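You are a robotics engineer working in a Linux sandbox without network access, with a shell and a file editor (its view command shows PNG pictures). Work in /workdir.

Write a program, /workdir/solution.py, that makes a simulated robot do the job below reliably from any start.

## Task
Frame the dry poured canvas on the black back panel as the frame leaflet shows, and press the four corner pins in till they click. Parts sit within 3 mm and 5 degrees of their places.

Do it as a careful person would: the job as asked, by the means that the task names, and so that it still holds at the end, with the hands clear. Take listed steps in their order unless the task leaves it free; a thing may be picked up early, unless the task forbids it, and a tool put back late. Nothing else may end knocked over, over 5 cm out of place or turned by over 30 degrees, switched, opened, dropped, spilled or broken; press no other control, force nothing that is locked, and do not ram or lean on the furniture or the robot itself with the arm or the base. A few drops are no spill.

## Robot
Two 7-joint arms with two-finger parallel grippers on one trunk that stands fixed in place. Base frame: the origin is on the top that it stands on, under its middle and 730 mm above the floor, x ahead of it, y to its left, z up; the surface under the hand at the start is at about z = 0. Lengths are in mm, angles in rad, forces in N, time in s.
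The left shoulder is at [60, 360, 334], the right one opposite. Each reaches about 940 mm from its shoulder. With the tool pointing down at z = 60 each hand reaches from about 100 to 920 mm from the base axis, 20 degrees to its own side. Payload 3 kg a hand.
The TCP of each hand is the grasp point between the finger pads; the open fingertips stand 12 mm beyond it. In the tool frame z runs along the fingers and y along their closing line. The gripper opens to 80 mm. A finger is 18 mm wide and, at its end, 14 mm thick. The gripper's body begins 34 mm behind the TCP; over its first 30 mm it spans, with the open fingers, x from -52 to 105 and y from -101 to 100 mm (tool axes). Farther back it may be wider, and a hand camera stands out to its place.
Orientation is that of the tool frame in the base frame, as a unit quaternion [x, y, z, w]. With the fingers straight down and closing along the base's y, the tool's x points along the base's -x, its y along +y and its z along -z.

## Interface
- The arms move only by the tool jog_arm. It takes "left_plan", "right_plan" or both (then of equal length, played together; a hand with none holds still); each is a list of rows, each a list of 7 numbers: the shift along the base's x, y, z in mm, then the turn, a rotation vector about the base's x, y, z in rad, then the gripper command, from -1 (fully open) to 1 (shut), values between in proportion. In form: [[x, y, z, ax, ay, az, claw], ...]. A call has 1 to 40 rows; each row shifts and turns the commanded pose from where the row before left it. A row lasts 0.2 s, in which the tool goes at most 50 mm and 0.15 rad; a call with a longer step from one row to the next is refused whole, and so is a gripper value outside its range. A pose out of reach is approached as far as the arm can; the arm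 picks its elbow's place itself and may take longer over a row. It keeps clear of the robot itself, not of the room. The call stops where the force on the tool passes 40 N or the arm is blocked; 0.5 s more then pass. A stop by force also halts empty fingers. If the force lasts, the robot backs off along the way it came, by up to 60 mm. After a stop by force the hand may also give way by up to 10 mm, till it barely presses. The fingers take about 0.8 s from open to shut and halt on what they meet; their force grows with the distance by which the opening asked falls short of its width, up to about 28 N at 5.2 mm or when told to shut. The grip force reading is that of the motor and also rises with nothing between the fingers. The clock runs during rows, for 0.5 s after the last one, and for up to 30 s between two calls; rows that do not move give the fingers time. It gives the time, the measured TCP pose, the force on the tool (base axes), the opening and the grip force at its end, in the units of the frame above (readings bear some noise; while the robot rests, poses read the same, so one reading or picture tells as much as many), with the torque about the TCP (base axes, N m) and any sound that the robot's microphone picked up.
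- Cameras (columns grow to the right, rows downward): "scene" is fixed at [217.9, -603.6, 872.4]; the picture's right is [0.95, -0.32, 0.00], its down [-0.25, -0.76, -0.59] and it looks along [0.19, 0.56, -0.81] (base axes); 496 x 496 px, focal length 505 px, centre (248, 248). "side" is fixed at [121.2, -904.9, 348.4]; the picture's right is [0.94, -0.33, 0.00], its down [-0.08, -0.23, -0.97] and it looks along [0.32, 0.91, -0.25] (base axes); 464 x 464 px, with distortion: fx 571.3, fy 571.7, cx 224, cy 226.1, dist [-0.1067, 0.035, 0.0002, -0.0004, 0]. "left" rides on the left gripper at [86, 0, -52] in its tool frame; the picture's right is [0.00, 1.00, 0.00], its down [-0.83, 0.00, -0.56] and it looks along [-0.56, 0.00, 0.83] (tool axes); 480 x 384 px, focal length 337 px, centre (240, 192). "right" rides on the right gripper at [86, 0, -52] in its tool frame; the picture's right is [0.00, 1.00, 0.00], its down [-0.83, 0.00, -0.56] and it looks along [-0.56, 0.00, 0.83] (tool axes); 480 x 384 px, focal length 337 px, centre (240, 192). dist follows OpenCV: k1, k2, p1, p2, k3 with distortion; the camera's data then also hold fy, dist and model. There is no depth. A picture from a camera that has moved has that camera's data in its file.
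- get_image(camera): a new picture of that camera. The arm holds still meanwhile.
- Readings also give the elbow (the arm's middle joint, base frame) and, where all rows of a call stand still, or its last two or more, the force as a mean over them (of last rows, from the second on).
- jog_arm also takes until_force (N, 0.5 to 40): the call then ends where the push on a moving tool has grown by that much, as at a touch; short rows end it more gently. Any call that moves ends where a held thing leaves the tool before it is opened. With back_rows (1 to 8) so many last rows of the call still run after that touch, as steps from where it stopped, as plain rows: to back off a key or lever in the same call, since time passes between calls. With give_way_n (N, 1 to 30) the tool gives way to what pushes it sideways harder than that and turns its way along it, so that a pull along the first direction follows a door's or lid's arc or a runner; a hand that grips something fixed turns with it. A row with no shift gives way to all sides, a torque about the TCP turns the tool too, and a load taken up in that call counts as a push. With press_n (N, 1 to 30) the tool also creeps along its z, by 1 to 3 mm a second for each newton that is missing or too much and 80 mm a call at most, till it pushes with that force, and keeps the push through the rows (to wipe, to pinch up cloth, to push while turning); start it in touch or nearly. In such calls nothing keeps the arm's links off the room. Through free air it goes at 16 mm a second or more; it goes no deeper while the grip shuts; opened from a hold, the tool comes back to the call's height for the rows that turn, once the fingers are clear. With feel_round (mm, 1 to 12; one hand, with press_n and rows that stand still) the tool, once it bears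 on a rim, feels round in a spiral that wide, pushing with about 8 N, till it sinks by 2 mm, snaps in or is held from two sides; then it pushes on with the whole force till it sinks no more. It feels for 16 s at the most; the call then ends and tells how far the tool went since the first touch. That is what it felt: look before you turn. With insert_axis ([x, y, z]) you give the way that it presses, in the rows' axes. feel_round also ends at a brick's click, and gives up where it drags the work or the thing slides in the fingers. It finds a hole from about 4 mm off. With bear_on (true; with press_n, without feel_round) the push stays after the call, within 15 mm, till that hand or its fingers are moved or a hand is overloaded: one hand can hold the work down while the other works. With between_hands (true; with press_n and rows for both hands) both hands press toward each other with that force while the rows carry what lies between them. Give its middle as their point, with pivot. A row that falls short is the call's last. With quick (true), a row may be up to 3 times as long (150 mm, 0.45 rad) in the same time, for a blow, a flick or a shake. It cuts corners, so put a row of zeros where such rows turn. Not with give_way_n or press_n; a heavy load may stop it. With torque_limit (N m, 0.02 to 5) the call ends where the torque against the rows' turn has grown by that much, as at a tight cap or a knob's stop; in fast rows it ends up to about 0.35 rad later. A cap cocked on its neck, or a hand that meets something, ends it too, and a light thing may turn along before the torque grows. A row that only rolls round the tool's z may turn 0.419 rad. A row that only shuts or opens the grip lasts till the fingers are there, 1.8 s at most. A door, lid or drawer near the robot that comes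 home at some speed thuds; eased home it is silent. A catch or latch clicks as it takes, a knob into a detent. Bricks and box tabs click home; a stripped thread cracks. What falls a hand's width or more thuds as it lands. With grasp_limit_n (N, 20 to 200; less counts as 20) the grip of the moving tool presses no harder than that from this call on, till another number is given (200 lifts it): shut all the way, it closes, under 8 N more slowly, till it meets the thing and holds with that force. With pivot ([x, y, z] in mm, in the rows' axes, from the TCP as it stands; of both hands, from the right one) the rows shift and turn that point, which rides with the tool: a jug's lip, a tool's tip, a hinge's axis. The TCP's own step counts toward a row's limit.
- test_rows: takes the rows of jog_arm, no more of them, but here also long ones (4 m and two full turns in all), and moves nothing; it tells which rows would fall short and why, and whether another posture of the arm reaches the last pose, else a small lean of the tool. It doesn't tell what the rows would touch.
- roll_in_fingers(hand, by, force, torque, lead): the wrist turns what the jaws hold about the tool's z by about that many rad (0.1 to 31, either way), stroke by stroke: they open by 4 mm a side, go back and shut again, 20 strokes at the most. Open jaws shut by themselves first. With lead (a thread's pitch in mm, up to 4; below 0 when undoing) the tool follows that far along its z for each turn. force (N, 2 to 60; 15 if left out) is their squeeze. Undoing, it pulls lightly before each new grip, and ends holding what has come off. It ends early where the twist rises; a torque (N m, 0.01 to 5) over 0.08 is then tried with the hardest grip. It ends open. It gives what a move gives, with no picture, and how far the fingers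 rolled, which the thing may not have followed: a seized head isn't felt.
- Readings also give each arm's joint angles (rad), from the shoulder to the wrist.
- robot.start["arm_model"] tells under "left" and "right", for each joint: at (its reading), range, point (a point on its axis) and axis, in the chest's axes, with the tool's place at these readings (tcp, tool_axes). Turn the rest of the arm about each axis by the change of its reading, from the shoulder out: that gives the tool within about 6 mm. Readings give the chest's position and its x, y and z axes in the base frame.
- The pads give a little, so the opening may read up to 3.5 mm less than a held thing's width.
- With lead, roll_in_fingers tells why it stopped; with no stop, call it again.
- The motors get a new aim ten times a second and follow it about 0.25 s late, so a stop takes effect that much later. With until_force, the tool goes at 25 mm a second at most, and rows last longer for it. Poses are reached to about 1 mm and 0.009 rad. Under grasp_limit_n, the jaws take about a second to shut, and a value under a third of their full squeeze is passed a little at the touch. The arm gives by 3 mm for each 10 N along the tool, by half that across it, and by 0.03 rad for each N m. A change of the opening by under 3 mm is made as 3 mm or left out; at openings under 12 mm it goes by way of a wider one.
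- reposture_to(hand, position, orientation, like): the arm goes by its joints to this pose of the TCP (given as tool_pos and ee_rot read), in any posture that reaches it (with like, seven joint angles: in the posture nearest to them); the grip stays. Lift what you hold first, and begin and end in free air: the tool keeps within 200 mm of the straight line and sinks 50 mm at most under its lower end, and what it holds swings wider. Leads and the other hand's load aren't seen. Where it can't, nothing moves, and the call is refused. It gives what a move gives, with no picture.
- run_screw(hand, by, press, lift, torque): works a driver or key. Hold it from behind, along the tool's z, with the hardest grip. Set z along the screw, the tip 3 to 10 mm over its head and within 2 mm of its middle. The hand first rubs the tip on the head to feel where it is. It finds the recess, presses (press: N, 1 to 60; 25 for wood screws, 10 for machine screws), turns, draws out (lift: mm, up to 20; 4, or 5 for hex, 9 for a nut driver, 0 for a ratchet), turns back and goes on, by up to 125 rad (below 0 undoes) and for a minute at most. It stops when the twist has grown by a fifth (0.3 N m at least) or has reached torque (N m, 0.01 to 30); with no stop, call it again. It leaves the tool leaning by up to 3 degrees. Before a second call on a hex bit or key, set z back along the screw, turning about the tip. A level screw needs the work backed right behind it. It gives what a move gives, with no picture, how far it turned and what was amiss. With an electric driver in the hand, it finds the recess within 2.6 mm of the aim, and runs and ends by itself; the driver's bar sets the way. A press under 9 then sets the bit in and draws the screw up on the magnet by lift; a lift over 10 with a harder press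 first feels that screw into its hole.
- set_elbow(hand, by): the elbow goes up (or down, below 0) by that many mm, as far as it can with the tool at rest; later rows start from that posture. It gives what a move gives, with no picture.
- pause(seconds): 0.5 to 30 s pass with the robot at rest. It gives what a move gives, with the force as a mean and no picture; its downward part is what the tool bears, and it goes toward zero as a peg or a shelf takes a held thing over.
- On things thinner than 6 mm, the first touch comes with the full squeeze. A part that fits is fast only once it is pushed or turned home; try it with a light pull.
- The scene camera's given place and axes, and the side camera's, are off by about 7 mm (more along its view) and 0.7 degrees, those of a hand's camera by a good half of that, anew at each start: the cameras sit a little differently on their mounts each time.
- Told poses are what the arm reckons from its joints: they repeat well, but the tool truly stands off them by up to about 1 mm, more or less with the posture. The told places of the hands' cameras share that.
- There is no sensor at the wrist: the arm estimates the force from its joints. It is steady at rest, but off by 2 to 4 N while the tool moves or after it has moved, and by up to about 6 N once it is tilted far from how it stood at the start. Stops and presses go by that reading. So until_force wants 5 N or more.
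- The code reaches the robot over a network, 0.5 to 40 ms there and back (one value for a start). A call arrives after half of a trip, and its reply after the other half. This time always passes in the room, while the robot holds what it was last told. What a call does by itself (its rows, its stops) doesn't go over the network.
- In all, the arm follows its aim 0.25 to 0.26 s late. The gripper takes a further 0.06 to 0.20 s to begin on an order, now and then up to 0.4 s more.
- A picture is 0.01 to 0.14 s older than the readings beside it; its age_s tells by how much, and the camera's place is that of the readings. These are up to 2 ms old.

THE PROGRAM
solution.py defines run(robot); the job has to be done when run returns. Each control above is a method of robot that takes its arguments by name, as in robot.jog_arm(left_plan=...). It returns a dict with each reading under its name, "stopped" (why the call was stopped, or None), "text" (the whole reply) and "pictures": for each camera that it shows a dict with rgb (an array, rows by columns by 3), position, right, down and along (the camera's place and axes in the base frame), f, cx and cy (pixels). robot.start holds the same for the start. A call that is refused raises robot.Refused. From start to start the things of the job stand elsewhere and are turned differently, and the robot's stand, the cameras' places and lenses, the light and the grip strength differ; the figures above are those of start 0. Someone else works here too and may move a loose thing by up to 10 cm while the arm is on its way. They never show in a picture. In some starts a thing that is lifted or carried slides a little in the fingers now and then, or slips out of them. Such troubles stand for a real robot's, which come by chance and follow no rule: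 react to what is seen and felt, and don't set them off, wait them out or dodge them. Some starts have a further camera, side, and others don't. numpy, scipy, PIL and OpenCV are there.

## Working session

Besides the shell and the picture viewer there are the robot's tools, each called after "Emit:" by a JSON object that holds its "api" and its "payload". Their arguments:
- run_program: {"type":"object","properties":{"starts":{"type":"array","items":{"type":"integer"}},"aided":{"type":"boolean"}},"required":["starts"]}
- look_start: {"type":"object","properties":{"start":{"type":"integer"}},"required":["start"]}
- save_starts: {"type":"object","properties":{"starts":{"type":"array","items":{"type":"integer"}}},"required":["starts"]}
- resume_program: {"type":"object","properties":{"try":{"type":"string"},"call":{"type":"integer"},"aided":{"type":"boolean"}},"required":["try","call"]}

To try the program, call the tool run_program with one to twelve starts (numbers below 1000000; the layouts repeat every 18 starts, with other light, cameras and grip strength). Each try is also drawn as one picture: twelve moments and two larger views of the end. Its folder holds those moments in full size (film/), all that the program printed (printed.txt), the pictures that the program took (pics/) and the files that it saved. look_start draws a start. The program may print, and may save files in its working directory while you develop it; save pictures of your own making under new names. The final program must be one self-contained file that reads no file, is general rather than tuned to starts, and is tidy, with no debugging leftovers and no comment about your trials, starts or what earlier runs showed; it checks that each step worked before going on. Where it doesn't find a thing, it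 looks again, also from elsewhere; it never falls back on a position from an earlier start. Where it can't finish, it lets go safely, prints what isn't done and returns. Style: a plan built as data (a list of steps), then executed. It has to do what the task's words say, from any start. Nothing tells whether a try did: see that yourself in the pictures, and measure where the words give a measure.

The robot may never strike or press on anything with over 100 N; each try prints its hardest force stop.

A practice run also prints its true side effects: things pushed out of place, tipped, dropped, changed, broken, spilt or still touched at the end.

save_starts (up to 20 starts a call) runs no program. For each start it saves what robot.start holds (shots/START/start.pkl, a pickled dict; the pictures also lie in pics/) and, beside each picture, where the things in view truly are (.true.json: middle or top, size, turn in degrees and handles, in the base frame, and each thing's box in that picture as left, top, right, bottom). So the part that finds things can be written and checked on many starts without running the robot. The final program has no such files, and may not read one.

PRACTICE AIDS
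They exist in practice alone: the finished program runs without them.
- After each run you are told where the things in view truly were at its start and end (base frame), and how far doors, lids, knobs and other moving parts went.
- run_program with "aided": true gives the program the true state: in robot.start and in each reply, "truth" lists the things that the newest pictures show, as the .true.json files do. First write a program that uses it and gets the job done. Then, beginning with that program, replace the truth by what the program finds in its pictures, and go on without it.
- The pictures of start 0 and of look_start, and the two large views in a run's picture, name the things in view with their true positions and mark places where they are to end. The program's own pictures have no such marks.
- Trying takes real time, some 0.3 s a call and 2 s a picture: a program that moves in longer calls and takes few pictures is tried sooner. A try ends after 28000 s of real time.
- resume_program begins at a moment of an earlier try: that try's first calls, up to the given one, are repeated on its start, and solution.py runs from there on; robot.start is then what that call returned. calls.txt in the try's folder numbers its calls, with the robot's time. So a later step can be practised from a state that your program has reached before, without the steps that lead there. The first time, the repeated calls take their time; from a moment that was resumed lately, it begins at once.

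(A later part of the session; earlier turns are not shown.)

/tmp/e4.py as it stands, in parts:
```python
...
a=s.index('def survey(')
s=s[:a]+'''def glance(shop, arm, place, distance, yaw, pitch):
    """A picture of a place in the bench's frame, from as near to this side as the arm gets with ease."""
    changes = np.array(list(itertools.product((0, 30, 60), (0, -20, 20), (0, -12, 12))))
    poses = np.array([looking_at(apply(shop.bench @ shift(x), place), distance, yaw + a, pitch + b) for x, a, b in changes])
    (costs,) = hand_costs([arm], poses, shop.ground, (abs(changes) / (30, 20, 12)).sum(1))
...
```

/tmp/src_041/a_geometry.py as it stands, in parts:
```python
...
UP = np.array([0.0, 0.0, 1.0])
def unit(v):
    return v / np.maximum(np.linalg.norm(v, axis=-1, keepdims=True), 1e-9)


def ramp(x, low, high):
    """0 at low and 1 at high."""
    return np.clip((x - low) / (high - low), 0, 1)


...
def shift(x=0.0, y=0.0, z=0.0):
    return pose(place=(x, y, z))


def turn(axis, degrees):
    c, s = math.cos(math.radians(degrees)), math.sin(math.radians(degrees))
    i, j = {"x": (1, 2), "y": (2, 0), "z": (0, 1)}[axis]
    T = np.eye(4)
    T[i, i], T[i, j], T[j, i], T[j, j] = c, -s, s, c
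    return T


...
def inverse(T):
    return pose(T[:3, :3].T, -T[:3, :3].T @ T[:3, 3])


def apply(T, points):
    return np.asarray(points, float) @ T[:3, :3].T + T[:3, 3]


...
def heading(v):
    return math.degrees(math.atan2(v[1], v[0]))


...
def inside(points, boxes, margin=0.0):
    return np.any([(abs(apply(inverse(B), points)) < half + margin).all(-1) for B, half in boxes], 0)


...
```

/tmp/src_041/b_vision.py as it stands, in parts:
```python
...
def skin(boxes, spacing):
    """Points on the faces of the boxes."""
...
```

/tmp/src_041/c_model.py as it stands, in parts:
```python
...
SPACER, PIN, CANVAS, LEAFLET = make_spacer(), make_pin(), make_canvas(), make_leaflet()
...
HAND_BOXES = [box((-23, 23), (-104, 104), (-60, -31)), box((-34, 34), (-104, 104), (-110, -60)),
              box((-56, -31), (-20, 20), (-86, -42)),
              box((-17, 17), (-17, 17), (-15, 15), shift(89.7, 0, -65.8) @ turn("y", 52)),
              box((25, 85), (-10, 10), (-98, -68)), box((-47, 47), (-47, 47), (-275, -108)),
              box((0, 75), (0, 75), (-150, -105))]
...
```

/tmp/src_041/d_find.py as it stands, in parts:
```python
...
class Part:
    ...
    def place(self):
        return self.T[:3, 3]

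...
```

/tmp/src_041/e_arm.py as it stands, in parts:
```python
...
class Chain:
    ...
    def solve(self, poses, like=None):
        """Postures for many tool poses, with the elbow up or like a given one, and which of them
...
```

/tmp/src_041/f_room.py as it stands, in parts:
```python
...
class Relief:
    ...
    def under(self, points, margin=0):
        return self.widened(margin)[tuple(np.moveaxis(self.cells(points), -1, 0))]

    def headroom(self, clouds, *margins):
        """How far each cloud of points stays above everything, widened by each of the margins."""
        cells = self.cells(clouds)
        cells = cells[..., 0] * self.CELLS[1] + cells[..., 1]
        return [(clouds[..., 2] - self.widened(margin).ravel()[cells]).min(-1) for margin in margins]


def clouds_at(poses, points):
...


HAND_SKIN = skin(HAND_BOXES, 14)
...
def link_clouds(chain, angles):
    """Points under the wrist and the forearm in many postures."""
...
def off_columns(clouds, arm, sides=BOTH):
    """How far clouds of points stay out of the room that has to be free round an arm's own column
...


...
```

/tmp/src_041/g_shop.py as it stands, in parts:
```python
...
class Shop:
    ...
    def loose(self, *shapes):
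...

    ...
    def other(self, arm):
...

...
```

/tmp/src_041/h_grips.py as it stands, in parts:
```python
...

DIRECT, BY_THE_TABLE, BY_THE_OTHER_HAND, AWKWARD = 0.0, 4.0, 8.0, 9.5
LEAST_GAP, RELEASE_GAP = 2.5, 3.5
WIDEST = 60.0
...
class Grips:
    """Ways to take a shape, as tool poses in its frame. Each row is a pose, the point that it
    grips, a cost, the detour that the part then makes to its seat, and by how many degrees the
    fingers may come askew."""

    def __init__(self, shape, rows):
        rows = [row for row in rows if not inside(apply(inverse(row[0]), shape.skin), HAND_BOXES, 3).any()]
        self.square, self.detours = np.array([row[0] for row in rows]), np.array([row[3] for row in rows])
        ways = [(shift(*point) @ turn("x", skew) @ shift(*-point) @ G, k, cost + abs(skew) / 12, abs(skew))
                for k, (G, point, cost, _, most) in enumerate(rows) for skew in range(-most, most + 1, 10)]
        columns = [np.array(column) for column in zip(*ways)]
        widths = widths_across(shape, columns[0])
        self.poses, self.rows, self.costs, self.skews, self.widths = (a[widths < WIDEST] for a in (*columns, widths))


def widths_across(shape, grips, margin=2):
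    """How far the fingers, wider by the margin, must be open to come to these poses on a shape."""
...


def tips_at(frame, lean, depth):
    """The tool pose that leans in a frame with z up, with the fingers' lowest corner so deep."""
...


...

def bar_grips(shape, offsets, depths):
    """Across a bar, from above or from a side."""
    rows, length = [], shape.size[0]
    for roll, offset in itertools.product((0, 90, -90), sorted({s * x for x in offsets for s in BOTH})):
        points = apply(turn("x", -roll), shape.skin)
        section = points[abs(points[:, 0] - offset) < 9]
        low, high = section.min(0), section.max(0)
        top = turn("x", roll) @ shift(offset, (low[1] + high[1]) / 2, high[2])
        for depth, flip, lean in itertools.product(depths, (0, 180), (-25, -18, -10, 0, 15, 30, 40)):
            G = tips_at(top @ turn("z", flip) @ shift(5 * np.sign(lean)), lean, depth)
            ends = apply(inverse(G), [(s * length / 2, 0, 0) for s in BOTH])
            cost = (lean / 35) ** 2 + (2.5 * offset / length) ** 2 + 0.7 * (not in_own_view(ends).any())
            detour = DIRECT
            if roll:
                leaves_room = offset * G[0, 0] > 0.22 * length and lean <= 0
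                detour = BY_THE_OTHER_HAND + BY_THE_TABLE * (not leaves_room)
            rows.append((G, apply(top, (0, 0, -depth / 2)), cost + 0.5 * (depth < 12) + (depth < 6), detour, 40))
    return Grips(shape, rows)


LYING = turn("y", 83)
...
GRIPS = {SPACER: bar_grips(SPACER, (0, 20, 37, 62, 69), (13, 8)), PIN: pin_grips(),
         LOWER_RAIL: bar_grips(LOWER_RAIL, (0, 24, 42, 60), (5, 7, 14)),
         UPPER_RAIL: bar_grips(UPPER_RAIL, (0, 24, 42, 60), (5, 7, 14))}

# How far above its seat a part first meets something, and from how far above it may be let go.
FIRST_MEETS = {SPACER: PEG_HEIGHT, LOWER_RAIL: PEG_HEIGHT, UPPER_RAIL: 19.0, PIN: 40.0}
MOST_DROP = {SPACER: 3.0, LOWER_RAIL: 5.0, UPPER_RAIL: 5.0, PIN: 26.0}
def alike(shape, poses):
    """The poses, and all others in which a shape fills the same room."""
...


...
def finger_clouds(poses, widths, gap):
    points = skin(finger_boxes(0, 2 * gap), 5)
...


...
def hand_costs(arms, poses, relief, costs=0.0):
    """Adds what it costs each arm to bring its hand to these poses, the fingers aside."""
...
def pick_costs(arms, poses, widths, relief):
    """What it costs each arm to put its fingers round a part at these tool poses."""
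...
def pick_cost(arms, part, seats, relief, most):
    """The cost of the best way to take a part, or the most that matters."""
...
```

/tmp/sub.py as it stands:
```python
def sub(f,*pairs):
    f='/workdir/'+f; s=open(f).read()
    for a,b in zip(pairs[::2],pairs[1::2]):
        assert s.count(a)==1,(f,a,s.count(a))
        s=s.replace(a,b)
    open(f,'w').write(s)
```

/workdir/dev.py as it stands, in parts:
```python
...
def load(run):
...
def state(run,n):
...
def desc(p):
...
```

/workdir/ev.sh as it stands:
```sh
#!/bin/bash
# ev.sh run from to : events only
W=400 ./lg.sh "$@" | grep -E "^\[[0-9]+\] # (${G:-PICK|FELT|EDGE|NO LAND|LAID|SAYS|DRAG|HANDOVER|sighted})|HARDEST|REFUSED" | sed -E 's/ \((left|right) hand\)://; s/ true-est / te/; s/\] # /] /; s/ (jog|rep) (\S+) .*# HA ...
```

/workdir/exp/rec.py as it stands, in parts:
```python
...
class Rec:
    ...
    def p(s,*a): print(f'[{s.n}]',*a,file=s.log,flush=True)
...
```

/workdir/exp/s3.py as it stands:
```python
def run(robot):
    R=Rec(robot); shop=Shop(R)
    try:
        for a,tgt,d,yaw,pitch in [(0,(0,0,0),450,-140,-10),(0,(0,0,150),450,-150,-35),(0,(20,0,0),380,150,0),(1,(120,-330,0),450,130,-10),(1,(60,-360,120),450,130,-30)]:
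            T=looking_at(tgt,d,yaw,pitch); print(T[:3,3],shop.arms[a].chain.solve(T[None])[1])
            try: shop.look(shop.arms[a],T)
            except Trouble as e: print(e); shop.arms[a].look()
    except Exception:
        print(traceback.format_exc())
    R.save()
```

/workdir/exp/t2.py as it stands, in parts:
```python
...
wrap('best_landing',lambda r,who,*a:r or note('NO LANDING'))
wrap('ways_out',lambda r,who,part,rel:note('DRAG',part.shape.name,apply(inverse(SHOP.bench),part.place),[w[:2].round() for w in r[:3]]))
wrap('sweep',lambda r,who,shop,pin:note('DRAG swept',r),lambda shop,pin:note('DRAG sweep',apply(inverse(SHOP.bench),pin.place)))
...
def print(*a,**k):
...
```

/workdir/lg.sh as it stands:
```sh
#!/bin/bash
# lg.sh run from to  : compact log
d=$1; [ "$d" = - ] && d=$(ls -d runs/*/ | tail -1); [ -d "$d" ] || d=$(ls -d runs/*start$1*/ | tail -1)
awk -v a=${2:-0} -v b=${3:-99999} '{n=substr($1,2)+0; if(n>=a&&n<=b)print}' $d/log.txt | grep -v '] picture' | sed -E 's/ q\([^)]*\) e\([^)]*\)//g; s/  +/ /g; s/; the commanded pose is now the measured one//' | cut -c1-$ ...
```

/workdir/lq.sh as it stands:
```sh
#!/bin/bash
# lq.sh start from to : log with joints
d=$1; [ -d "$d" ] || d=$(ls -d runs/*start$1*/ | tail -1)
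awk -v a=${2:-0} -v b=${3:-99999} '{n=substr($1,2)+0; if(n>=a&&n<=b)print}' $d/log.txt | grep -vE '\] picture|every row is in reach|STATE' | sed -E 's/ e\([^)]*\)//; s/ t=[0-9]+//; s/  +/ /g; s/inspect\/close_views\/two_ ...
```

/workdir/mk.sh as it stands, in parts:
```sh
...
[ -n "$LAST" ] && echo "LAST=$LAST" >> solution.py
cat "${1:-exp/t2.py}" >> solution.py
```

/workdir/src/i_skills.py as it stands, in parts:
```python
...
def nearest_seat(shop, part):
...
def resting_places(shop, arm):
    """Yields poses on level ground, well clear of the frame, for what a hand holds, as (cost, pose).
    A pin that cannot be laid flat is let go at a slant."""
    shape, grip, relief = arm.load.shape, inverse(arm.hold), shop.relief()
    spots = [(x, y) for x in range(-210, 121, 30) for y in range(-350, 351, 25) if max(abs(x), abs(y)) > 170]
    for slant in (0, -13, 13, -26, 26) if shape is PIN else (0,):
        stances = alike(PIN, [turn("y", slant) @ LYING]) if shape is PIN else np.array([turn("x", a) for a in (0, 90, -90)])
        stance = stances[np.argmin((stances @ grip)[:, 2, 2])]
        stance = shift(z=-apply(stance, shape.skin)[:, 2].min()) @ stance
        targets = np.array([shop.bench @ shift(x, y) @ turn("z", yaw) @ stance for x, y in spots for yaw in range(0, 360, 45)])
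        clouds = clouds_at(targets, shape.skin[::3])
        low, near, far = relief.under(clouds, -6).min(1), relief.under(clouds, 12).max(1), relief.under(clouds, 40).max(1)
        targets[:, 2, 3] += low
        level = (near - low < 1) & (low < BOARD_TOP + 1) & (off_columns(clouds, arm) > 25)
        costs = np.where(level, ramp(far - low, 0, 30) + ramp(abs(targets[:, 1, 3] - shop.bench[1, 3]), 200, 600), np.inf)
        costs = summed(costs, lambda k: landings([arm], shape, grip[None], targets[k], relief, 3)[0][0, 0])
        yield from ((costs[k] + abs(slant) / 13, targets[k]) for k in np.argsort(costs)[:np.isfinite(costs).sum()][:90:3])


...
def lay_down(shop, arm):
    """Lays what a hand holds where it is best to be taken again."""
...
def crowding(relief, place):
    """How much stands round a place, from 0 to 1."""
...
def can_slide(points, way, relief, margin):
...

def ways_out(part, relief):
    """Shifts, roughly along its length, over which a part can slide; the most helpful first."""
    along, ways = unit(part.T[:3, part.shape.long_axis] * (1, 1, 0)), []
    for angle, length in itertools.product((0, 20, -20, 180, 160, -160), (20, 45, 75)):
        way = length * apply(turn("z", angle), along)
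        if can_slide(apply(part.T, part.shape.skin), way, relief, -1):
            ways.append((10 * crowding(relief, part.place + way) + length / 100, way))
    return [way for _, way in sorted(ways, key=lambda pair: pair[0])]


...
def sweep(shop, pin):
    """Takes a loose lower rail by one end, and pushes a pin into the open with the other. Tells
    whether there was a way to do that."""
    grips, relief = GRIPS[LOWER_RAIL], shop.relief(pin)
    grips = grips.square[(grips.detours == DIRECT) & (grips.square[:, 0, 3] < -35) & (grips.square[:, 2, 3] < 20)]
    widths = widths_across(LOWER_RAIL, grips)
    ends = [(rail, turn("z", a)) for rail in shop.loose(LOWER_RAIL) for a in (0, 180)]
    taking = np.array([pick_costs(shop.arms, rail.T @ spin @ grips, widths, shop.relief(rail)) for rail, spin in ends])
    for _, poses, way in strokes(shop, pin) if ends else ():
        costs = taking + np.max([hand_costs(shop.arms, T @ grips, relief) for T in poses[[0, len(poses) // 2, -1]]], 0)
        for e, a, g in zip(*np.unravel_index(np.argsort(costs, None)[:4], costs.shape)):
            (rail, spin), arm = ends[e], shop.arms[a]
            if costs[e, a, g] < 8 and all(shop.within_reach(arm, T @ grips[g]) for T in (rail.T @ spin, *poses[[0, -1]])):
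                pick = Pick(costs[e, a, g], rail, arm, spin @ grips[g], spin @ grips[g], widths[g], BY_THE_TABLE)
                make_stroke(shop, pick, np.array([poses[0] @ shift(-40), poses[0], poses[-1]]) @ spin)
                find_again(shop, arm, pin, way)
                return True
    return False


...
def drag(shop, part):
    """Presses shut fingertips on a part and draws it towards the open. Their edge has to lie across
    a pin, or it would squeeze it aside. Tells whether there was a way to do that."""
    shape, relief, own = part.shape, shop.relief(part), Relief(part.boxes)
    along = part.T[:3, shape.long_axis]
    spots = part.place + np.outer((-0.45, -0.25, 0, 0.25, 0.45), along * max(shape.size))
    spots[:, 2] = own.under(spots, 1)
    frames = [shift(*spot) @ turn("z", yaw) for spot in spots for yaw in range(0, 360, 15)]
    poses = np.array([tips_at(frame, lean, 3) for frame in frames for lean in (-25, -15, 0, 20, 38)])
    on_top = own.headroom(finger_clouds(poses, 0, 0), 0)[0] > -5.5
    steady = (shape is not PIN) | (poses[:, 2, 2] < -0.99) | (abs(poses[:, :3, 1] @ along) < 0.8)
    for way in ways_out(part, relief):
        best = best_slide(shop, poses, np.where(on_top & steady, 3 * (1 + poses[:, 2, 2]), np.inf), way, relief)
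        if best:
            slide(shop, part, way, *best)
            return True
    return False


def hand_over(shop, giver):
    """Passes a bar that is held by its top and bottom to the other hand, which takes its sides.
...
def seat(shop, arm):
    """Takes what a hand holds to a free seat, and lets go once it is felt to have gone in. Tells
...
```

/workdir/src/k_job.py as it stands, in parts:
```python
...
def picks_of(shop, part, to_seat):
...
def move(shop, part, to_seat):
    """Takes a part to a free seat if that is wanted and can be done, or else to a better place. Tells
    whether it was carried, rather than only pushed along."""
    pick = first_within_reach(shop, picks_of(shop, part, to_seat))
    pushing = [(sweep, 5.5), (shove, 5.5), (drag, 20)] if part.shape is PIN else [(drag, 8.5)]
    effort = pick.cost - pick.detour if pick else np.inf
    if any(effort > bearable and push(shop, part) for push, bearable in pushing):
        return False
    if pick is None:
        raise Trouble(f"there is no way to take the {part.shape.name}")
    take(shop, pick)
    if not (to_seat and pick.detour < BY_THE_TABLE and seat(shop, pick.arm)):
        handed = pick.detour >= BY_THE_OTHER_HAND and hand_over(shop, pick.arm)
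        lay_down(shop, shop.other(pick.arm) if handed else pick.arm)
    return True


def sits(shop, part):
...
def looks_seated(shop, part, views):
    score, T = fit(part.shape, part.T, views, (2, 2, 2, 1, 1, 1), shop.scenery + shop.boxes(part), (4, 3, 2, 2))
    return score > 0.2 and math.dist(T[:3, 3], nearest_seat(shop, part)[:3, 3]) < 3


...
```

```bash
cd /workdir && cat > /tmp/s4.py <<'E'
from s3 import *
shop=state(379,420)
pins=shop.loose(PIN); pin=min(pins,key=lambda p:math.dist(p.place[:2],(60,-360)))
relief=shop.relief(pin)
def bar_grips2(shape, offsets, depths, leans):
    rows=[]
    for offset in offsets:
        section = shape.skin[abs(shape.skin[:, 0] - offset) < 9]; top=shift(offset,0,section[:,2].max())
        for depth, flip, lean in itertools.product(depths, (0, 180), leans):
            G = tips_at(top @ turn("z", flip) @ shift(5 * np.sign(lean)), lean, depth)
            if not inside(apply(inverse(G), shape.skin), HAND_BOXES, 3).any(): rows.append((G,(offset,flip,lean)))
    return np.array([r[0] for r in rows]),[r[1] for r in rows]
g,names=bar_grips2(LOWER_RAIL,(-42,-60,-70,-89),(14,),(-40,-32,-25,-18,-10,0,15,22,30,40,50))
widths = widths_across(LOWER_RAIL, g)
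ends = [(rail, turn("z", a)) for rail in shop.loose(LOWER_RAIL) for a in (0, 180)]
taking = np.array([pick_costs(shop.arms, rail.T @ spin @ g, widths, shop.relief(rail)) for rail, spin in ends])
print('takeable by right',[(n,round(c,1)) for n,c in zip(names,taking.min(0)[0]) if np.isfinite(c) and n[0]<-65])
for x,y,hd,L in((147,-452,180,160),(136,-442,170,160),(129,-429,160,110)):
  for dip in(13,16,19,23,27):
    P=np.array([shift(x,y,0.5)@turn('z',hd)@shift(0,-s)@turn('y',dip)@shift(-100,0,17) for s in(0,L/2,L)])
    h=np.max([hand_costs(shop.arms, T @ g, relief) for T in P], 0)[0]; t=h+taking.min(0)[0]
    print(hd,dip,np.isfinite(h).sum(),[(names[k],round(t[k],1)) for k in np.argsort(t)[:4] if np.isfinite(t[k])] or [names[k] for k in np.flatnonzero(np.isfinite(h))])
E
./py /tmp/s4.py | sed 's/np.float64//g'
```

```text
takeable by right [((-70, 0, -32), (2.1)), ((-70, 0, -25), (0.6)), ((-70, 0, -18), (0.5)), ((-70, 0, -10), (0.3)), ((-70, 0, 0), (0.2)), ((-70, 0, 15), (0.2)), ((-70, 0, 22), (0.2)), ((-70, 0, 30), (0.6)), ((-70, 180, -18), (0.2)), ((-70, 180, -10), (0.2)), ((-70, 180, 0), (0.2)), ((-70, 180, 15), (0.2)), ((-70, 180, 22), (0.2)), ((-70, 180, 30), (0.3)), ((-89, 0, -10), (2.1)), ((-89, 0, 0), (1.1)), ((-89, 0, 15), (0.2)), ((-89, 180, -10), (0.2)), ((-89, 180, 0), (0.2)), ((-89, 180, 15), (1.3))]
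180 13 12 [(-42, 180, 50), (-60, 0, -40), (-60, 180, 40), (-60, 180, 50), (-70, 0, -40), (-70, 180, 40), (-70, 180, 50), (-89, 0, -40), (-89, 0, -32), (-89, 180, 30), (-89, 180, 40), (-89, 180, 50)]
180 16 10 [(-42, 180, 50), (-60, 0, -40), (-60, 180, 40), (-60, 180, 50), (-70, 0, -40), (-70, 180, 40), (-70, 180, 50), (-89, 0, -40), (-89, 180, 40), (-89, 180, 50)]
180 19 6 [(-42, 180, 50), (-60, 180, 50), (-70, 180, 50), (-89, 0, -40), (-89, 180, 40), (-89, 180, 50)]
180 23 3 [(-60, 180, 50), (-70, 180, 50), (-89, 180, 50)]
180 27 1 [(-89, 180, 50)]
170 13 14 [((-42, 180, 40), (2.4))]
170 16 11 [(-42, 180, 50), (-60, 0, -40), (-60, 180, 40), (-60, 180, 50), (-70, 0, -40), (-70, 180, 40), (-70, 180, 50), (-89, 0, -40), (-89, 0, -32), (-89, 180, 40), (-89, 180, 50)]
170 19 6 [(-42, 180, 50), (-60, 180, 50), (-70, 180, 50), (-89, 0, -40), (-89, 180, 40), (-89, 180, 50)]
170 23 3 [(-60, 180, 50), (-70, 180, 50), (-89, 180, 50)]
170 27 1 [(-89, 180, 50)]
160 13 14 [((-42, 180, 40), (2.4))]
160 16 11 [(-42, 180, 50), (-60, 0, -40), (-60, 180, 40), (-60, 180, 50), (-70, 0, -40), (-70, 180, 40), (-70, 180, 50), (-89, 0, -40), (-89, 0, -32), (-89, 180, 40), (-89, 180, 50)]
160 19 6 [(-42, 180, 50), (-60, 180, 50), (-70, 180, 50), (-89, 0, -40), (-89, 180, 40), (-89, 180, 50)]
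160 23 3 [(-60, 180, 50), (-70, 180, 50), (-89, 180, 50)]
160 27 1 [(-89, 180, 50)]
```

```bash
cd /workdir && python3 - <<'E'
s=open('/tmp/s4.py').read()
s=s.replace("(-42,-60,-70,-89),(14,),(-40,-32,-25,-18,-10,0,15,22,30,40,50)","(-24,-42,-60,-70),(8,14),(-40,-32,30,40,45,50,55,60)").replace("(offset,flip,lean)","(offset,depth,flip,lean)")
s=s.replace("print('takeable by right'","#").replace("(129,-429,160,110)","").replace(" or [names[k] for k in np.flatnonzero(np.isfinite(h))]","")
s+='''
for k,n in enumerate(names):
  if n[1:3]==(14,180) and n[3] in(40,50):
    r=[]
    for rail,spin in ends:
        T=(rail.T@spin@g[k])[None]; rel=shop.relief(rail); ang,ok=shop.right.chain.solve(T)
        r.append('f%.0f h%.0f %s l%.0f c%.0f'%(rel.headroom(finger_clouds(T,widths[k],2.5),1)[0][0],rel.headroom(clouds_at(T,HAND_SKIN),2)[0][0],'ok' if ok[0] else 'NO',rel.headroom(link_clouds(shop.right.chain,ang),4)[0][0],min(off_columns(clouds_at(T,HAND_SKIN),shop.right)[0],off_columns(link_clouds(shop.right.chain,ang),shop.right,[-1])[0])))
    print(n,r)
'''
open('/tmp/s4.py','w').write(s)
E
./py /tmp/s4.py | sed 's/np.float64//g'
```

```text
180 13 35 [((-70, 8, 180, 40), (1.3)), ((-70, 8, 180, 45), (1.4)), ((-60, 8, 180, 45), (1.4)), ((-60, 8, 180, 40), (1.5))]
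180 16 31 [((-70, 8, 180, 40), (1.6)), ((-70, 8, 180, 45), (1.7)), ((-60, 8, 180, 45), (1.7)), ((-60, 8, 180, 50), (2.3))]
180 19 22 [((-70, 8, 180, 45), (2.0)), ((-60, 8, 180, 45), (2.1)), ((-60, 8, 180, 50), (2.6)), ((-42, 8, 180, 50), (3.0))]
180 23 16 [((-60, 8, 180, 50), (3.1)), ((-70, 8, 180, 50), (3.5))]
180 27 9 []
170 13 37 [((-70, 8, 180, 40), (1.2)), ((-70, 8, 180, 45), (1.3)), ((-60, 8, 180, 45), (1.3)), ((-60, 8, 180, 40), (1.4))]
170 16 33 [((-70, 8, 180, 40), (1.6)), ((-70, 8, 180, 45), (1.7)), ((-60, 8, 180, 45), (1.7)), ((-60, 8, 180, 40), (1.8))]
170 19 22 [((-70, 8, 180, 45), (2.0)), ((-60, 8, 180, 45), (2.0)), ((-60, 8, 180, 50), (2.6)), ((-42, 8, 180, 50), (2.9))]
170 23 16 [((-60, 8, 180, 50), (3.0)), ((-70, 8, 180, 50), (3.5))]
170 27 10 []
(-24, 14, 180, 40) ['f-0 h5 ok l114 c64', 'f-13 h5 NO l121 c263', 'f20 h19 ok l149 c327', 'f20 h2 ok l127 c127']
(-42, 14, 180, 40) ['f-0 h5 ok l116 c50', 'f-2 h5 NO l110 c280', 'f20 h-11 ok l119 c344', 'f18 h10 ok l153 c112']
(-42, 14, 180, 50) ['f-3 h-2 ok l105 c29', 'f20 h-2 NO l52 c299', 'f20 h-90 ok l46 c362', 'f6 h0 ok l141 c87']
(-60, 14, 180, 40) ['f-1 h5 ok l118 c37', 'f20 h5 NO l81 c298', 'f20 h-41 ok l88 c361', 'f6 h-1 ok l154 c97']
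(-60, 14, 180, 50) ['f-3 h-2 ok l124 c16', 'f20 h-2 NO l40 c316', 'f20 h-106 ok l15 c380', 'f3 h-14 ok l153 c74']
(-70, 14, 180, 40) ['f-1 h5 ok l134 c30', 'f20 h5 NO l70 c307', 'f19 h-52 ok l72 c371', 'f6 h-1 ok l155 c89']
(-70, 14, 180, 50) ['f-3 h-2 ok l137 c9', 'f20 h-2 NO l32 c326', 'f19 h-115 ok l-3 c389', 'f3 h-14 ok l154 c67']
```

```bash
cd /workdir && W=230 ./lq.sh 395 78 92; W=200 ./lq.sh 395 148 166 | grep -v insp
```

```text
[78] jog insp/pass_to L1 p(229.0 -330.8 150.0) F(-2.9 -0.8 -0.6) w80.0 q(1.2 0.9 -0.0 1.3 0.6 1.3 1.0) 
[79] # inspect spacer 0.93 [-0.9 -0.1 -0.4 0.3 -0. -0.1] te[ 0.6 -0.3 0.8] tilt 0 at [-114.4 -280. 24.2] misfit 289.9
[80] # PICK spacer [-114.4 -280. 24.2] L7.9(o59/p-30 k0 d0.3)
[81] jog take/set_gap L3 p(228.7 -330.9 150.0) F(-2.8 -0.9 -0.4) w35.6 q(1.2 0.9 -0.0 1.3 0.6 1.3 1.0) 
[82] jog take/pass_to L2 p(228.6 -330.5 199.7) F(-2.6 -0.4 -0.5) w35.6 q(1.2 0.8 -0.0 1.2 0.6 1.4 1.0) 
[83] rep take/pass_to/swing L0 p(293.8 -297.3 113.0) F(2.4 -0.4 -1.0) w35.6 q(1.1 0.7 0.2 1.7 0.2 0.7 -1.2) 
[84] rep take/pass_to/swing L0 p(237.4 -266.3 112.8) F(0.6 -1.2 0.2) w35.6 q(0.9 0.6 0.4 2.1 -0.3 -0.0 -3.3) 
[85] jog take/pass_to L1 p(237.4 -266.4 112.6) F(0.0 -1.0 0.2) w35.6 q(0.9 0.6 0.4 2.1 -0.2 -0.0 -3.3) 
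[86] rep take/pass_to/swing L0 p(188.1 -266.2 62.3) F(0.6 -2.0 -0.5) w35.6 q(1.1 0.7 0.2 2.1 -0.2 -0.2 -3.2) 
[87] jog take/pass_to L1 p(187.5 -266.2 62.3) F(0.6 -1.7 -0.2) w35.6 q(1.1 0.7 0.2 2.1 -0.2 -0.2 -3.2) 
[88] # last_look spacer 0.90 [-0.1 0.8 -0. 0. 0. 0. ] te[ 1.4 -0.3 0.8] tilt 0
[89] jog take L2 p(187.7 -266.2 61.5) F(0.3 -1.9 -0.3) w35.6 q(1.1 0.7 0.2 2.1 -0.2 -0.2 -3.2) 
[89] # SAYS Trying again: the left arm stopped short (out of reach).
[90] jog recover/set_gap L3 p(187.7 -266.2 61.5) F(0.3 -2.0 -0.3) w42.6 q(1.1 0.7 0.2 2.1 -0.2 -0.2 -3.2) 
[91] jog recover L3 p(187.6 -266.7 82.0) F(0.0 -0.2 -1.1) w42.6 q(1.1 0.6 0.2 2.2 -0.3 -0.1 -3.2) 
[148] test first_within_reach/within_reach/reaches/verdict left hand would fall short: row 4, 5 (row 4: the arm would meet the robot's body; short by 32.0 mm and 0.541 rad; another posture of the arm 
[148] # DRAG spacer [-114.5 -280.2 24.2] [array([ 0., 45.]), array([ 7., 19.]), array([ 0., 20.])]
[150] # DRAG slide drag spacer [-114.5 -280.2 24.2] [ 0. 45.] left [-114.4 -213.6 24.6] z [-0. -0. -1.] y [ 0.7 -0.7 0. ]
[151] jog drag/slide/set_gap L3 p(245.2 -231.2 180.8) F(0.1 -0.2 0.3) w0.0 q(1.3 0.3 -0.0 2.1 0.4 0.6 -1.1) 
[151] reposture_to drag/slide/pass_to/swing REFUSED it found no way there; nothing moved [ 237. -265. 119.] [ 1.3 0.6 -0. 1.8 -0. 0.7 -1.1]
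[153] jog drag/slide/pass_to/swing L8 p(238.4 -265.8 119.2) F(-1.2 -0.6 1.1) w0.0 q(1.0 0.6 0.3 1.8 -0.2 0.8 -0.9) 
[154] jog drag/slide/pass_to L1 p(238.2 -265.8 119.5) F(-1.1 -0.6 1.1) w0.0 q(1.0 0.6 0.3 1.8 -0.2 0.8 -0.9) 
[154] reposture_to drag/slide/pass_to/swing REFUSED it found no way there; nothing moved [ 187. -265. 69.] [ 1.4 0.7 -0. 1.9 -0. 0.6 -1. ]
[156] jog drag/slide/pass_to/swing L7 p(188.0 -265.3 69.1) F(1.8 -1.4 0.9) w0.0 q(1.1 0.7 0.3 1.9 -0.3 0.7 -0.8) 
[157] jog drag/slide/pass_to L1 p(187.8 -265.2 68.9) F(1.6 -1.3 0.8) w0.0 q(1.1 0.7 0.3 1.9 -0.3 0.7 -0.8) 
[158] # last_look spacer 0.66 [ 0.3 -0.1 0. 0. 0. 0. ] te[ 0.6 -0.4 0.8] tilt 0
[159] jog drag/slide L4 p(187.8 -265.4 51.0) F(0.6 -2.9 0.2) w0.0 q(1.1 0.7 0.3 1.8 -0.3 0.6 -0.8) 
[160] jog drag/slide/touch {'until_force': 6} L10 p(187.8 -265.2 40.0) F(-0.2 -3.0 1.4) w0.0 q(1.1 0.7 0.3 1.8 -0.4 0.6 -0.8) stopped in row 10: TOUCH
[161] jog drag/slide L3 p(187.9 -265.2 40.0) F(-0.6 -1.0 5.8) w0.0 q(1.1 0.7 0.3 1.8 -0.4 0.6 -0.8) 
[162] jog drag/slide/touch {'until_force': 15} L15 p(187.4 -221.1 40.1) F(-0.7 -2.3 4.7) w0.0 q(1.0 0.6 0.3 2.0 -0.4 0.5 -0.8) 
[163] jog drag/slide L4 p(187.6 -221.3 60.5) F(-0.6 -1.8 0.1) w0.0 q(1.0 0.6 0.3 2.0 -0.4 0.6 -0.8) 
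```

```bash
cd /workdir && python3 - <<'E'
import sys; sys.path.insert(0,'/tmp')
from sub import sub
sub('src/h_grips.py',
'''DIRECT, BY_THE_TABLE, BY_THE_OTHER_HAND, AWKWARD = 0.0, 4.0, 8.0, 9.5
''','''DIRECT, BY_THE_TABLE, BY_THE_OTHER_HAND, AWKWARD, HOPELESS = 0.0, 4.0, 8.0, 9.5, 20.0
''',
'''    fingers may come askew."""''','''    fingers may come askew. That only turns a pin, but it rolls a bar, which may then slip away."""''',
'''        ways = [(shift(*point) @ turn("x", skew) @ shift(*-point) @ G, k, cost + abs(skew) / 12, abs(skew))
                for k, (G, point, cost, _, most) in enumerate(rows) for skew in range(-most, most + 1, 10)]
        columns = [np.array(column) for column in zip(*ways)]
        widths = widths_across(shape, columns[0])
        self.poses, self.rows, self.costs, self.skews, self.widths = (a[widths < WIDEST] for a in (*columns, widths))
''','''        ways = [(shift(*point) @ turn("x", skew) @ shift(*-point) @ G, k, cost, abs(skew))
                for k, (G, point, cost, _, most) in enumerate(rows) for skew in range(-most, most + 1, 10)]
        columns = [np.array(column) for column in zip(*ways)]
        widths = widths_across(shape, columns[0])
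        self.poses, self.rows, self.costs, self.skews, self.widths = (a[widths < WIDEST] for a in (*columns, widths))
        self.costs += self.skews / 12 + (shape is not PIN) * 9 * ramp(self.skews, 10, 40)
''',
'def bar_grips(shape, offsets, depths):','def bar_grips(shape, offsets, depths, leans=(-25, -18, -10, 0, 15, 30, 40)):',
'itertools.product(depths, (0, 180), (-25, -18, -10, 0, 15, 30, 40))','itertools.product(depths, (0, 180), leans)',
'''
# How far above its seat a part first''','''
# Ways to hold a lower rail when it serves as a pusher.
HANDLES = bar_grips(LOWER_RAIL, (42, 60, 70), (9, 14), (-25, -15, 0, 15, 30, 40, 45, 50))

# How far above its seat a part first''')
sub('src/i_skills.py',
'''    """Yields poses on level ground, well clear of the frame, for what a hand holds, as (cost, pose).
    A pin that cannot be laid flat is let go at a slant."""''',
'''    """Yields poses on level ground, well clear of the frame, for what a hand holds, as (cost, pose).
    What cannot be laid flat is let go at a slant, or else from a little higher up."""''',
'''    for slant in (0, -13, 13, -26, 26) if shape is PIN else (0,):
        stances = alike(PIN, [turn("y", slant) @ LYING]) if shape is PIN else np.array([turn("x", a) for a in (0, 90, -90)])
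        stance = stances[np.argmin((stances @ grip)[:, 2, 2])]
''','''    flat = alike(PIN, [LYING]) if shape is PIN else np.array([turn("x", a) for a in (0, 90, -90)])
    manners = [(slant, 12, 3) for slant in (0, -13, 13, -26, 26) if shape is PIN or not slant]
    for slant, margin, most_drop in manners + [(slant, 3, 15) for slant in (0, -18, 18)]:
        stances = turn("y", slant) @ flat
        stance = stances[np.argmin((stances @ grip)[:, 2, 2])]
''',
'''        low, near, far = relief.under(clouds, -6).min(1), relief.under(clouds, 12).max(1), relief.under(clouds, 40).max(1)
        targets[:, 2, 3] += low
''','''        low, near, far = relief.under(clouds, -6).min(1), relief.under(clouds, margin).max(1), relief.under(clouds, 40).max(1)
        targets[:, 2, 3] += low + most_drop - 3
''',
'''        yield from ((costs[k] + abs(slant) / 13, targets[k]) for k in np.argsort(costs)[:np.isfinite(costs).sum()][:90:3])
''','''        best = np.argsort(costs)[:np.isfinite(costs).sum()][:90]
        yield from ((costs[k] + abs(slant) / 13 + (most_drop - 3) / 3, targets[k]) for k in best[::1 + len(best) // 35])
''',
'''def ways_out(part, relief):
    """Shifts, roughly along its length, over which a part can slide; the most helpful first."""
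    along, ways = unit(part.T[:3, part.shape.long_axis] * (1, 1, 0)), []
    for angle, length in itertools.product((0, 20, -20, 180, 160, -160), (20, 45, 75)):
        way = length * apply(turn("z", angle), along)
        if can_slide(apply(part.T, part.shape.skin), way, relief, -1):
            ways.append((10 * crowding(relief, part.place + way) + length / 100, way))
    return [way for _, way in sorted(ways, key=lambda pair: pair[0])]
''','''def ways_out(shop, part, relief):
    """Shifts, roughly along its length, over which a part can slide; the most helpful first. If it
    can be taken at all, only those that make this easier."""
    def effort(way):
        return pick_cost(shop.arms, Part(part.shape, shift(*way) @ part.T), [], relief, HOPELESS)

    along, now, ways = unit(part.T[:3, part.shape.long_axis] * (1, 1, 0)), effort(0 * UP), []
    for angle, length in itertools.product((0, 20, -20, 180, 160, -160), (20, 45, 75)):
        way = length * apply(turn("z", angle), along)
        if can_slide(apply(part.T, part.shape.skin), way, relief, -1):
            later = effort(way)
            if later < now - 1 or now == HOPELESS:
                ways.append((later + 10 * crowding(relief, part.place + way) + length / 100, way))
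    return [way for _, way in sorted(ways, key=lambda pair: pair[0])]
''',
'for way in ways_out(part, relief):','for way in ways_out(shop, part, relief):',
'''    grips, relief = GRIPS[LOWER_RAIL], shop.relief(pin)
    grips = grips.square[(grips.detours == DIRECT) & (grips.square[:, 0, 3] < -35) & (grips.square[:, 2, 3] < 20)]
    widths = widths_across(LOWER_RAIL, grips)
''','''    grips, relief = HANDLES.square[(HANDLES.detours == DIRECT) & (HANDLES.square[:, 0, 3] < 0)], shop.relief(pin)
    widths, shallowness = widths_across(LOWER_RAIL, grips), ramp(grips[:, 2, 3], 18, 22)
''','costs = taking + np.max(','costs = taking + shallowness + np.max(')
sub('src/k_job.py',
'''(drag, 20)] if part.shape is PIN else [(drag, 8.5)]''','''(drag, HOPELESS)] if part.shape is PIN else [(drag, 5 + part.looks)]''',
'''    if not (to_seat and pick.detour < BY_THE_TABLE and seat(shop, pick.arm)):
        handed = pick.detour >= BY_THE_OTHER_HAND and hand_over(shop, pick.arm)
        lay_down(shop, shop.other(pick.arm) if handed else pick.arm)
''','''    handed = pick.detour >= BY_THE_OTHER_HAND and hand_over(shop, pick.arm)
    arm = shop.other(pick.arm) if handed else pick.arm
    if not (to_seat and (handed or pick.detour < BY_THE_TABLE) and seat(shop, arm)):
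        lay_down(shop, arm)
''')
sub('exp/t2.py',"lambda r,who,part,rel:","lambda r,who,shop,part,rel:")
E
cat dry.py | head -70
```

```text
# kinematic dry run with perfect perception:  python3 dry.py L...
import time,sys
exec(open('/workdir/dev.py').read())
class DryRobot:
    class Refused(Exception): pass
    def __init__(s,shop): s.shop=shop; s.n=0
    def put(s,arm,q,T=None):
        T=arm.chain.forward(q[None])[0][0] if T is None else T; n=arm.name
        return {n+'_joint angles':q,n+'_tool_pos':T[:3,3],n+'_ee_rot':Rotation.from_matrix(T[:3,:3]).as_quat(),'stopped':None}
    def jog_arm(s,**k):
        s.n+=1; r={}
        for arm in s.shop.arms:
            rows=k.get(arm.name+'_plan')
            if rows:
                T=arm.T
                for row in rows: T=stepped(T,np.array(row[:6]))
                q,ok=arm.chain.solve(T[None],arm.reading('joint angles'))
                if not ok[0]: LOG.append('rows beyond limits %s %s q%s'%(arm.name,T[:3,3].round(),q[0].round(1)))
                r.update(s.put(arm,q[0],T)); r[arm.name+'_gripper_width']=max(arm.gap,(20 if s.shop.other(arm).load else WIDTH[0]) if arm.gap==0 else 0)
        return r
    def reposture_to(s,hand,position,like,orientation):
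        s.n+=1; arm=s.shop.left if hand=='left' else s.shop.right
        return s.put(arm,np.array(like),pose(Rotation.from_quat(orientation).as_matrix(),position))
    def test_rows(s,**k): s.n+=1; return {'text':'ok'}
WIDTH=[0]; LOG=[]
Arm.look=lambda s:None
def inspect(shop,arm,part):
    close_views(shop,arm,part.shape,part.T,shop.scenery+shop.boxes(part)); part.looks+=1
    if part.shape is PIN and getattr(part,'laid',0): part.T=shift(*part.place[:2],shop.ground.under(part.place)+5.1)@turn('z',heading(part.T[:3,2]))@LYING
_let=let_go
def let_go(shop,arm): p=_let(shop,arm); p.laid=sys._getframe(1).f_code.co_name=='set_down'; return p
def last_look(*a): pass
def look_at_load(shop,arm): arm.load.T=arm.T@arm.hold
def edge_in(arm,t): return t
def feel_in(arm,goal,offsets,rim,depth,force): arm.move(shift(z=depth)@goal); return True
_take=take
def take(shop,pick):
    WIDTH[0]=widths_across(pick.part.shape,pick.square[None])[0]; LOG.append('PICK %s %s %s'%(pick.part.shape.name,apply(inverse(shop.bench),pick.part.place).round(),desc(pick))); _take(shop,pick)
_slide=slide
def slide(shop,part,way,arm,T):
    LOG.append('SLIDE %s %s %s way %s %s tips %s z %s y %s'%(sys._getframe(1).f_code.co_name,part.shape.name,apply(inverse(shop.bench),part.place).round(),way[:2].round(),arm.name,apply(inverse(shop.bench)@T,(0,0,12)).round(),T[:3,2].round(1),T[:3,1].round(1)))
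    _slide(shop,part,way,arm,T)
def find_again(shop,arm,pin,way):
    for p in [p for p in shop.loose(PIN) if p is pin or math.dist(p.place,pin.place+unit(way)*50)<20]: p.T=shift(*way)@p.T
_sweep=sweep
def sweep(shop,pin):
    a=pin.place; r=_sweep(shop,pin); LOG.append('SWEEP %s %s -> %s'%(r,apply(inverse(shop.bench),a).round(),apply(inverse(shop.bench),pin.place).round())); return r
_press=press_pin
def press_pin(shop,pin):
    try: _press(shop,pin)
    except Trouble as t:
        if 'its hole' not in str(t): raise
        shop.parts.append(pin)
    pin.seated=True; pin.T=nearest_seat(shop,pin)
def lay_canvas(shop,canvas):
    T=shift(*canvas.place)@turn('z',(heading(canvas.T[:3,0])+45)%90-45)
    for arm in shop.arms: arm.gap=80
    shop.park(shop.right)
    for arm in shop.arms[::-1]: shop.travel(arm,shift(z=45)@T@tool_pose((0,90*arm.side,5.5),-90*arm.side))
    canvas.T=shop.free_seats(CANVAS)[0]
    drive({arm:[shift(z=60)@canvas.T@tool_pose((0,98*arm.side,5.5),-90*arm.side)] for arm in shop.arms},30)
    for arm in shop.arms: shop.park(arm)
_route=route; STAT=[]
def route(arm,goal,relief,refused):
    t=time.time(); c=_route(arm,goal,relief,refused); qs=[arm.reading('joint angles')]+[q for _,q in c]
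    rooms=[room_along(arm,postures_between(a,b),relief,2).min() for a,b in zip(qs,qs[1:])]
    via=max([q[3]*(q[1]<-0.4) for q in qs[1:-1]],default=0); STAT.append((len(c),time.time()-t))
    if min(rooms)<5 or via>2.75: LOG.append('  route %s %s -> %s rooms %s via q3 %.2f'%(arm.name,arm.aim[:3,3].round(),[T[:3,3].round().tolist() for T,_ in c],np.round(rooms),via))
    return c
_p=print
```

```bash
cd /workdir && python3 - <<'E'
import sys; sys.path.insert(0,'/tmp')
from sub import sub
sub('src/i_skills.py','manners = [(slant, 12, 3) for','manners = [(slant, 0, 12) for','for slant, margin, most_drop in manners + [(slant, 3, 15) for slant','for slant, lift, margin in manners + [(slant, 12, 3) for slant',
'low + most_drop - 3','low + lift','(most_drop - 3) / 3','lift / 3')
E
cat > /tmp/t5.py <<'E'
from dev import *
for run,n,side in((386,182,0),(395,196,1)):
    shop=state(run,n); D=pickle.load(open(sorted(glob.glob(f'runs/*start{run}'))[-1]+'/out.pkl','rb'))
    after=[a for k,name,b,a in D['loads'] if k==n][0]; st=[v for v in D['views'] if v['n']==n][0]['state']
    arm=shop.arms[side]; shop.readings.update(st); arm.aim=arm.T; arm.load=shop.loose(SPACER)[0]; arm.hold=inverse(arm.T)@after
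    t=time.time(); R=list(resting_places(shop,arm)); print(run,len(R),'%.1f s'%(time.time()-t))
    for c,T in R[:40:4]: print('  %.1f'%c,apply(inverse(shop.bench),T[:3,3]),round(heading(T[:3,0])),'%.2f'%T[2,0])
for run,n,shape,place in((391,570,UPPER_RAIL,(318,375)),(395,78,SPACER,(188,-332)),(395,78,SPACER,(242,-340))):
    shop=state(run,n); part=min(shop.loose(shape),key=lambda p:math.dist(p.place[:2],place))
    t=time.time(); pk=list(itertools.islice(picks_of(shop,part,True),3)); W=ways_out(shop,part,shop.relief(part))
    print(run,[desc(p) for p in pk],[(w[:2].round(),round(pick_cost(shop.arms,Part(shape,shift(*w)@part.T),[],shop.relief(part),20),1)) for w in W],'%.1f s'%(time.time()-t))
E
./py /tmp/t5.py | sed 's/np.float64//g;s/array//g'; sed -n 70,200p dry.py
```

```text
_p=print
def print(*a):
    LOG.append('SAYS '+keep('s')+a[0]+' goals %s'%[x.goal[:3,3].round().tolist() for x in SHOP.arms])
    if sum(l.startswith('SAYS') for l in LOG)>3: raise KeyboardInterrupt
def snap(shop): return dict(parts=[(p.shape.name,p.T.copy(),p.seated) for p in shop.parts],readings={k:v for k,v in shop.readings.items() if k.startswith(('left_','right_'))},arms=[(a.aim,a.gap,a.goal,list(a.shunned),a.hold,shop.parts.index(a.load) if a.load else None) for a in shop.arms])
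def restore(L,k):
    global SHOP,CUR
    s=pickle.load(open(f'/tmp/dry{L}.pkl','rb'))[k]; SHOP=shop=world(L); N={x.name:x for x in SEATS}; shop.parts=[]; CUR=None
    for n,T,seated in s['parts']: shop.parts.append(Part(N[n],T)); shop.parts[-1].seated=seated
    shop.readings.update(s['readings']); shop.robot=R=DryRobot(shop)
    for a,v in zip(shop.arms,s['arms']): a.aim,a.gap,a.goal,a.shunned,a.hold,i=v; a.load=None if i is None else shop.parts[i]; a.robot=R
    return shop
SNAPS=[]
def keep(tag):
    if CUR is not None: SNAPS.append(snap(SHOP)); pickle.dump(SNAPS,open(f'/tmp/dry{CUR}.pkl','wb')); return '#%d '%(len(SNAPS)-1)
    return ''
_adv=advance
def advance(shop,shape): LOG.append('PICKSTATE '+keep('a')); _adv(shop,shape)
def dry(L,verbose=False):
    global SHOP,CUR
    SHOP=shop=world(L); shop.robot=R=DryRobot(shop); LOG.clear(); STAT.clear(); SNAPS.clear(); t=time.time(); CUR=L
    for a in shop.arms: a.robot=R
    try:
        for st in PLAN[1:]: st.action(shop,*st.arguments)
        end='done'
    except (KeyboardInterrupt,Stuck,Trouble) as e: end='FAILED '+str(e)
    _p('L%d'%L,end,'picks',sum(l.startswith('PICK ') for l in LOG),'calls',R.n,'routes',len(STAT),'corners %.2f'%np.mean([s[0] for s in STAT]),'route cpu %.0f of %.0f'%(sum(s[1] for s in STAT),time.time()-t),flush=True)
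    for l in dict.fromkeys(LOG):
        if verbose or not l.startswith('PICK'): _p('   ',l[:200])
    return shop
if __name__=='__main__':
    for L in sys.argv[1:]: dry(int(L),bool(os.environ.get('V')))Traceback (most recent call last):
  File "/tmp/t5.py", line 5, in <module>
    arm=shop.arms[side]; shop.readings.update(st); arm.aim=arm.T; arm.load=shop.loose(SPACER)[0]; arm.hold=inverse(arm.T)@after
                                                                           ~~~~~~~~~~~~~~~~~~^^^
IndexError: list index out of range
```

```bash
cd /workdir && sed -i 's/arm.load=shop.loose(SPACER)\[0\];/arm.load=(shop.loose(SPACER) or [Part(SPACER,after)])[0];/' /tmp/t5.py && ./py /tmp/t5.py | sed 's/np.float64//g;s/array//g'
```

```text
386 62 1.1 s
  6.1 [-210.    75.    12.5] -90 -0.00
  7.8 [-210.   125.    24.5] 135 0.00
  8.4 [-210.    50.    24.5] 135 0.00
  9.0 [-180.    25.    24.5] -90 -0.00
  6.7 [ -60.  -250.    58.8] -90 0.31
  8.0 [-210.    25.    46.8] -135 0.31
  8.4 [-210.    50.    46.8] -135 0.31
  8.6 [-210.    75.    46.8] 135 0.31
  10.2 [-210.     0.    46.8] -90 0.31
  6.7 [120.  175.   58.8] 90 -0.31
395 27 0.9 s
  5.2 [  0.  225.   36.5] 0 0.00
  6.4 [ 90.  225.   36.5] -90 0.00
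  6.5 [120.  225.   58.8] 90 0.31
  6.5 [ 90.  225.   58.8] 90 0.31
  6.7 [  0.  300.   58.8] 0 0.31
  7.4 [ -30.  -250.    58.8] 90 0.31
  8.3 [ -60.  -250.    58.8] 90 0.31
391 ['L14.4(o38/p-10 k30 d4.0)', 'L14.4(o42/p0 k30 d4.0)', 'L14.4(o60/p0 k30 d4.0)'] [(([ 70., -27.]), (4.9)), (([ 42., -16.]), (4.9)), (([-43., -15.]), (5.3)), (([-71., -24.]), (5.5)), (([19., -7.]), (6.2)), (([-19.,  -7.]), (6.6)), (([-75.,   1.]), (8.5)), (([-45.,   1.]), (9.8))] 13.4 s
395 ['L7.8(o59/p-30 k0 d0.3)'] [(([-26.,  71.]), (8.4)), (([15., 42.]), (9.2)), (([ 0., 45.]), (9.9)), (([-15.,  42.]), (9.6)), (([ 7., 19.]), (10.3))] 13.2 s
395 ['L8.0(o17/p-30 k10 d0.2)'] [(([-5., 45.]), (6.6)), (([-2., 20.]), (8.1)), (([10., 44.]), (9.0)), (([ 5., 19.]), (9.8)), (([-11., -17.]), (9.8))] 10.4 s
```

```bash
cd /workdir && for s in 383 387; do G='looks_seated|SAYS|END' ./ev.sh $s | cut -c1-120; done; sed -i 's/^def edge_in(arm,t): return t/def edge_in(arm,t): return t\ndef looks_seated(*a): return True/' dry.py; ./mk.sh; ./py -c "import solution"; rm -rf runs/0[012]*/out.pkl runs/03[0-5]*/out.pkl
```

```text
[230] SAYS Trying again: the left arm stopped short (stopped in row 3 the held thing left the tool).
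[395] reposture_to free_pins/free_one/take/pass_to/swing REFUSED it found no way there; nothing moved [ 194. -230. 49.] 
[415] reposture_to free_pins/free_one/lay_down/set_down/pass_to/swing REFUSED it found no way there; nothing moved [ 281
[416] reposture_to free_pins/free_one/lay_down/set_down/pass_to/swing REFUSED it found no way there; nothing moved [ 281
[417] reposture_to free_pins/free_one/lay_down/set_down/pass_to/swing REFUSED it found no way there; nothing moved [ 331
[809] reposture_to seat/pass_to/swing REFUSED it found no way there; nothing moved [ 267. -153. 146.] [ 1.2 1. -0. 1.1 -
[850] looks_seated canvas 0.62 [ 1.1 0.6 0.5 0.9 1.9 -0.3] te[-1. 1.1 -0. ] tilt 0
[850] looks_seated upper rail 0.87 [-0.8 0.9 -0.9 -0.3 0.3 0.2] te[-0.1 0.2 0.9] tilt 0
[850] looks_seated lower rail 0.71 [-0.7 -0.3 0.1 -0.1 -0.1 0.6] te[ 0.9 -1.6 -0.1] tilt 0
[850] looks_seated lower rail 0.81 [ 0.5 -0.2 -0.1 -0.3 0.5 -0. ] te[0.5 0.1 0.1] tilt 0
[850] looks_seated upper rail 0.72 [-1.2 -0.1 -0.7 2. 0.7 0.6] te[0.4 0.1 0.7] tilt 0
[850] looks_seated pin 0.83 [ 0.1 -0.2 -2.4 0. 0.1 0. ] te[-0.1 -0.2 2. ] tilt 0
[850] looks_seated pin 0.81 [-1. 0.2 -1. -0. -0. -0. ] te[ 0.6 -0.5 0.8] tilt 0
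[850] looks_seated pin 0.91 [-0.5 -0. -0. 0.1 -0.2 0. ] te[0. 0.1 0.3] tilt 0
[850] looks_seated pin 0.88 [-0.3 0.1 0.3 0.2 -0.2 0. ] te[ 0.2 -0.1 -0.8] tilt 0
[853] SAYS The canvas is framed.
[853] END cpu 220 real 993
[547] SAYS Trying again: the left arm stopped short (stopped the held thing left the tool).
[655] reposture_to take/pass_to/swing REFUSED it found no way there; nothing moved [ 235. -196. 62.] [ 1.3 0.8 -0. 1.6 -
[703] looks_seated canvas 0.78 [-0. 1. -1.1 -0.1 -0.3 -0.2] te[-0.4 0.3 1.6] tilt 0
[703] looks_seated upper rail 0.73 [ 0.7 0.6 -0.4 -0.2 0.3 -0. ] te[-1. 0.1 0.4] tilt 0
[703] looks_seated upper rail 0.92 [ 0.8 0.6 -0.6 -0. 0.1 0.3] te[-1.5 -0. 0.6] tilt 0
[703] looks_seated lower rail 0.79 [ 1.4 0.9 -0.9 1.4 -0.1 -0.4] te[-0.4 -0.8 0.9] tilt 0
[703] looks_seated lower rail 0.76 [-0. -0. 0.6 -0.2 -0.1 0.4] te[-1.4 0.2 -0.6] tilt 0
[703] looks_seated pin 0.79 [ 0.1 1.1 -1.1 -0.1 -0. -0. ] te[-1.6 -0.5 1.6] tilt 0
[703] looks_seated pin 0.53 [ 0.1 -0.1 -1.9 0. 0.1 0. ] te[-1.4 1. 1.9] tilt 0
[703] looks_seated pin 0.88 [-0.3 0.3 -1.2 -0. -0.1 -0. ] te[-1. 0.3 1.7] tilt 0
[703] looks_seated pin 0.84 [-0.2 0.4 -1.2 -0. -0. 0. ] te[-1.4 0.4 1.7] tilt 0
[706] SAYS The canvas is framed.
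[706] END cpu 191 real 837
```

```bash
cd /workdir && python3 - <<'E'
import sys; sys.path.insert(0,'/tmp')
from sub import sub
sub('src/k_job.py','return score > 0.2 and math.dist(T[:3, 3], nearest_seat(shop, part)[:3, 3]) < 3','return score > 0.3 and math.dist(T[:3, 3], nearest_seat(shop, part)[:3, 3]) < 4')
E
./mk.sh
```

```text
(no output)
```

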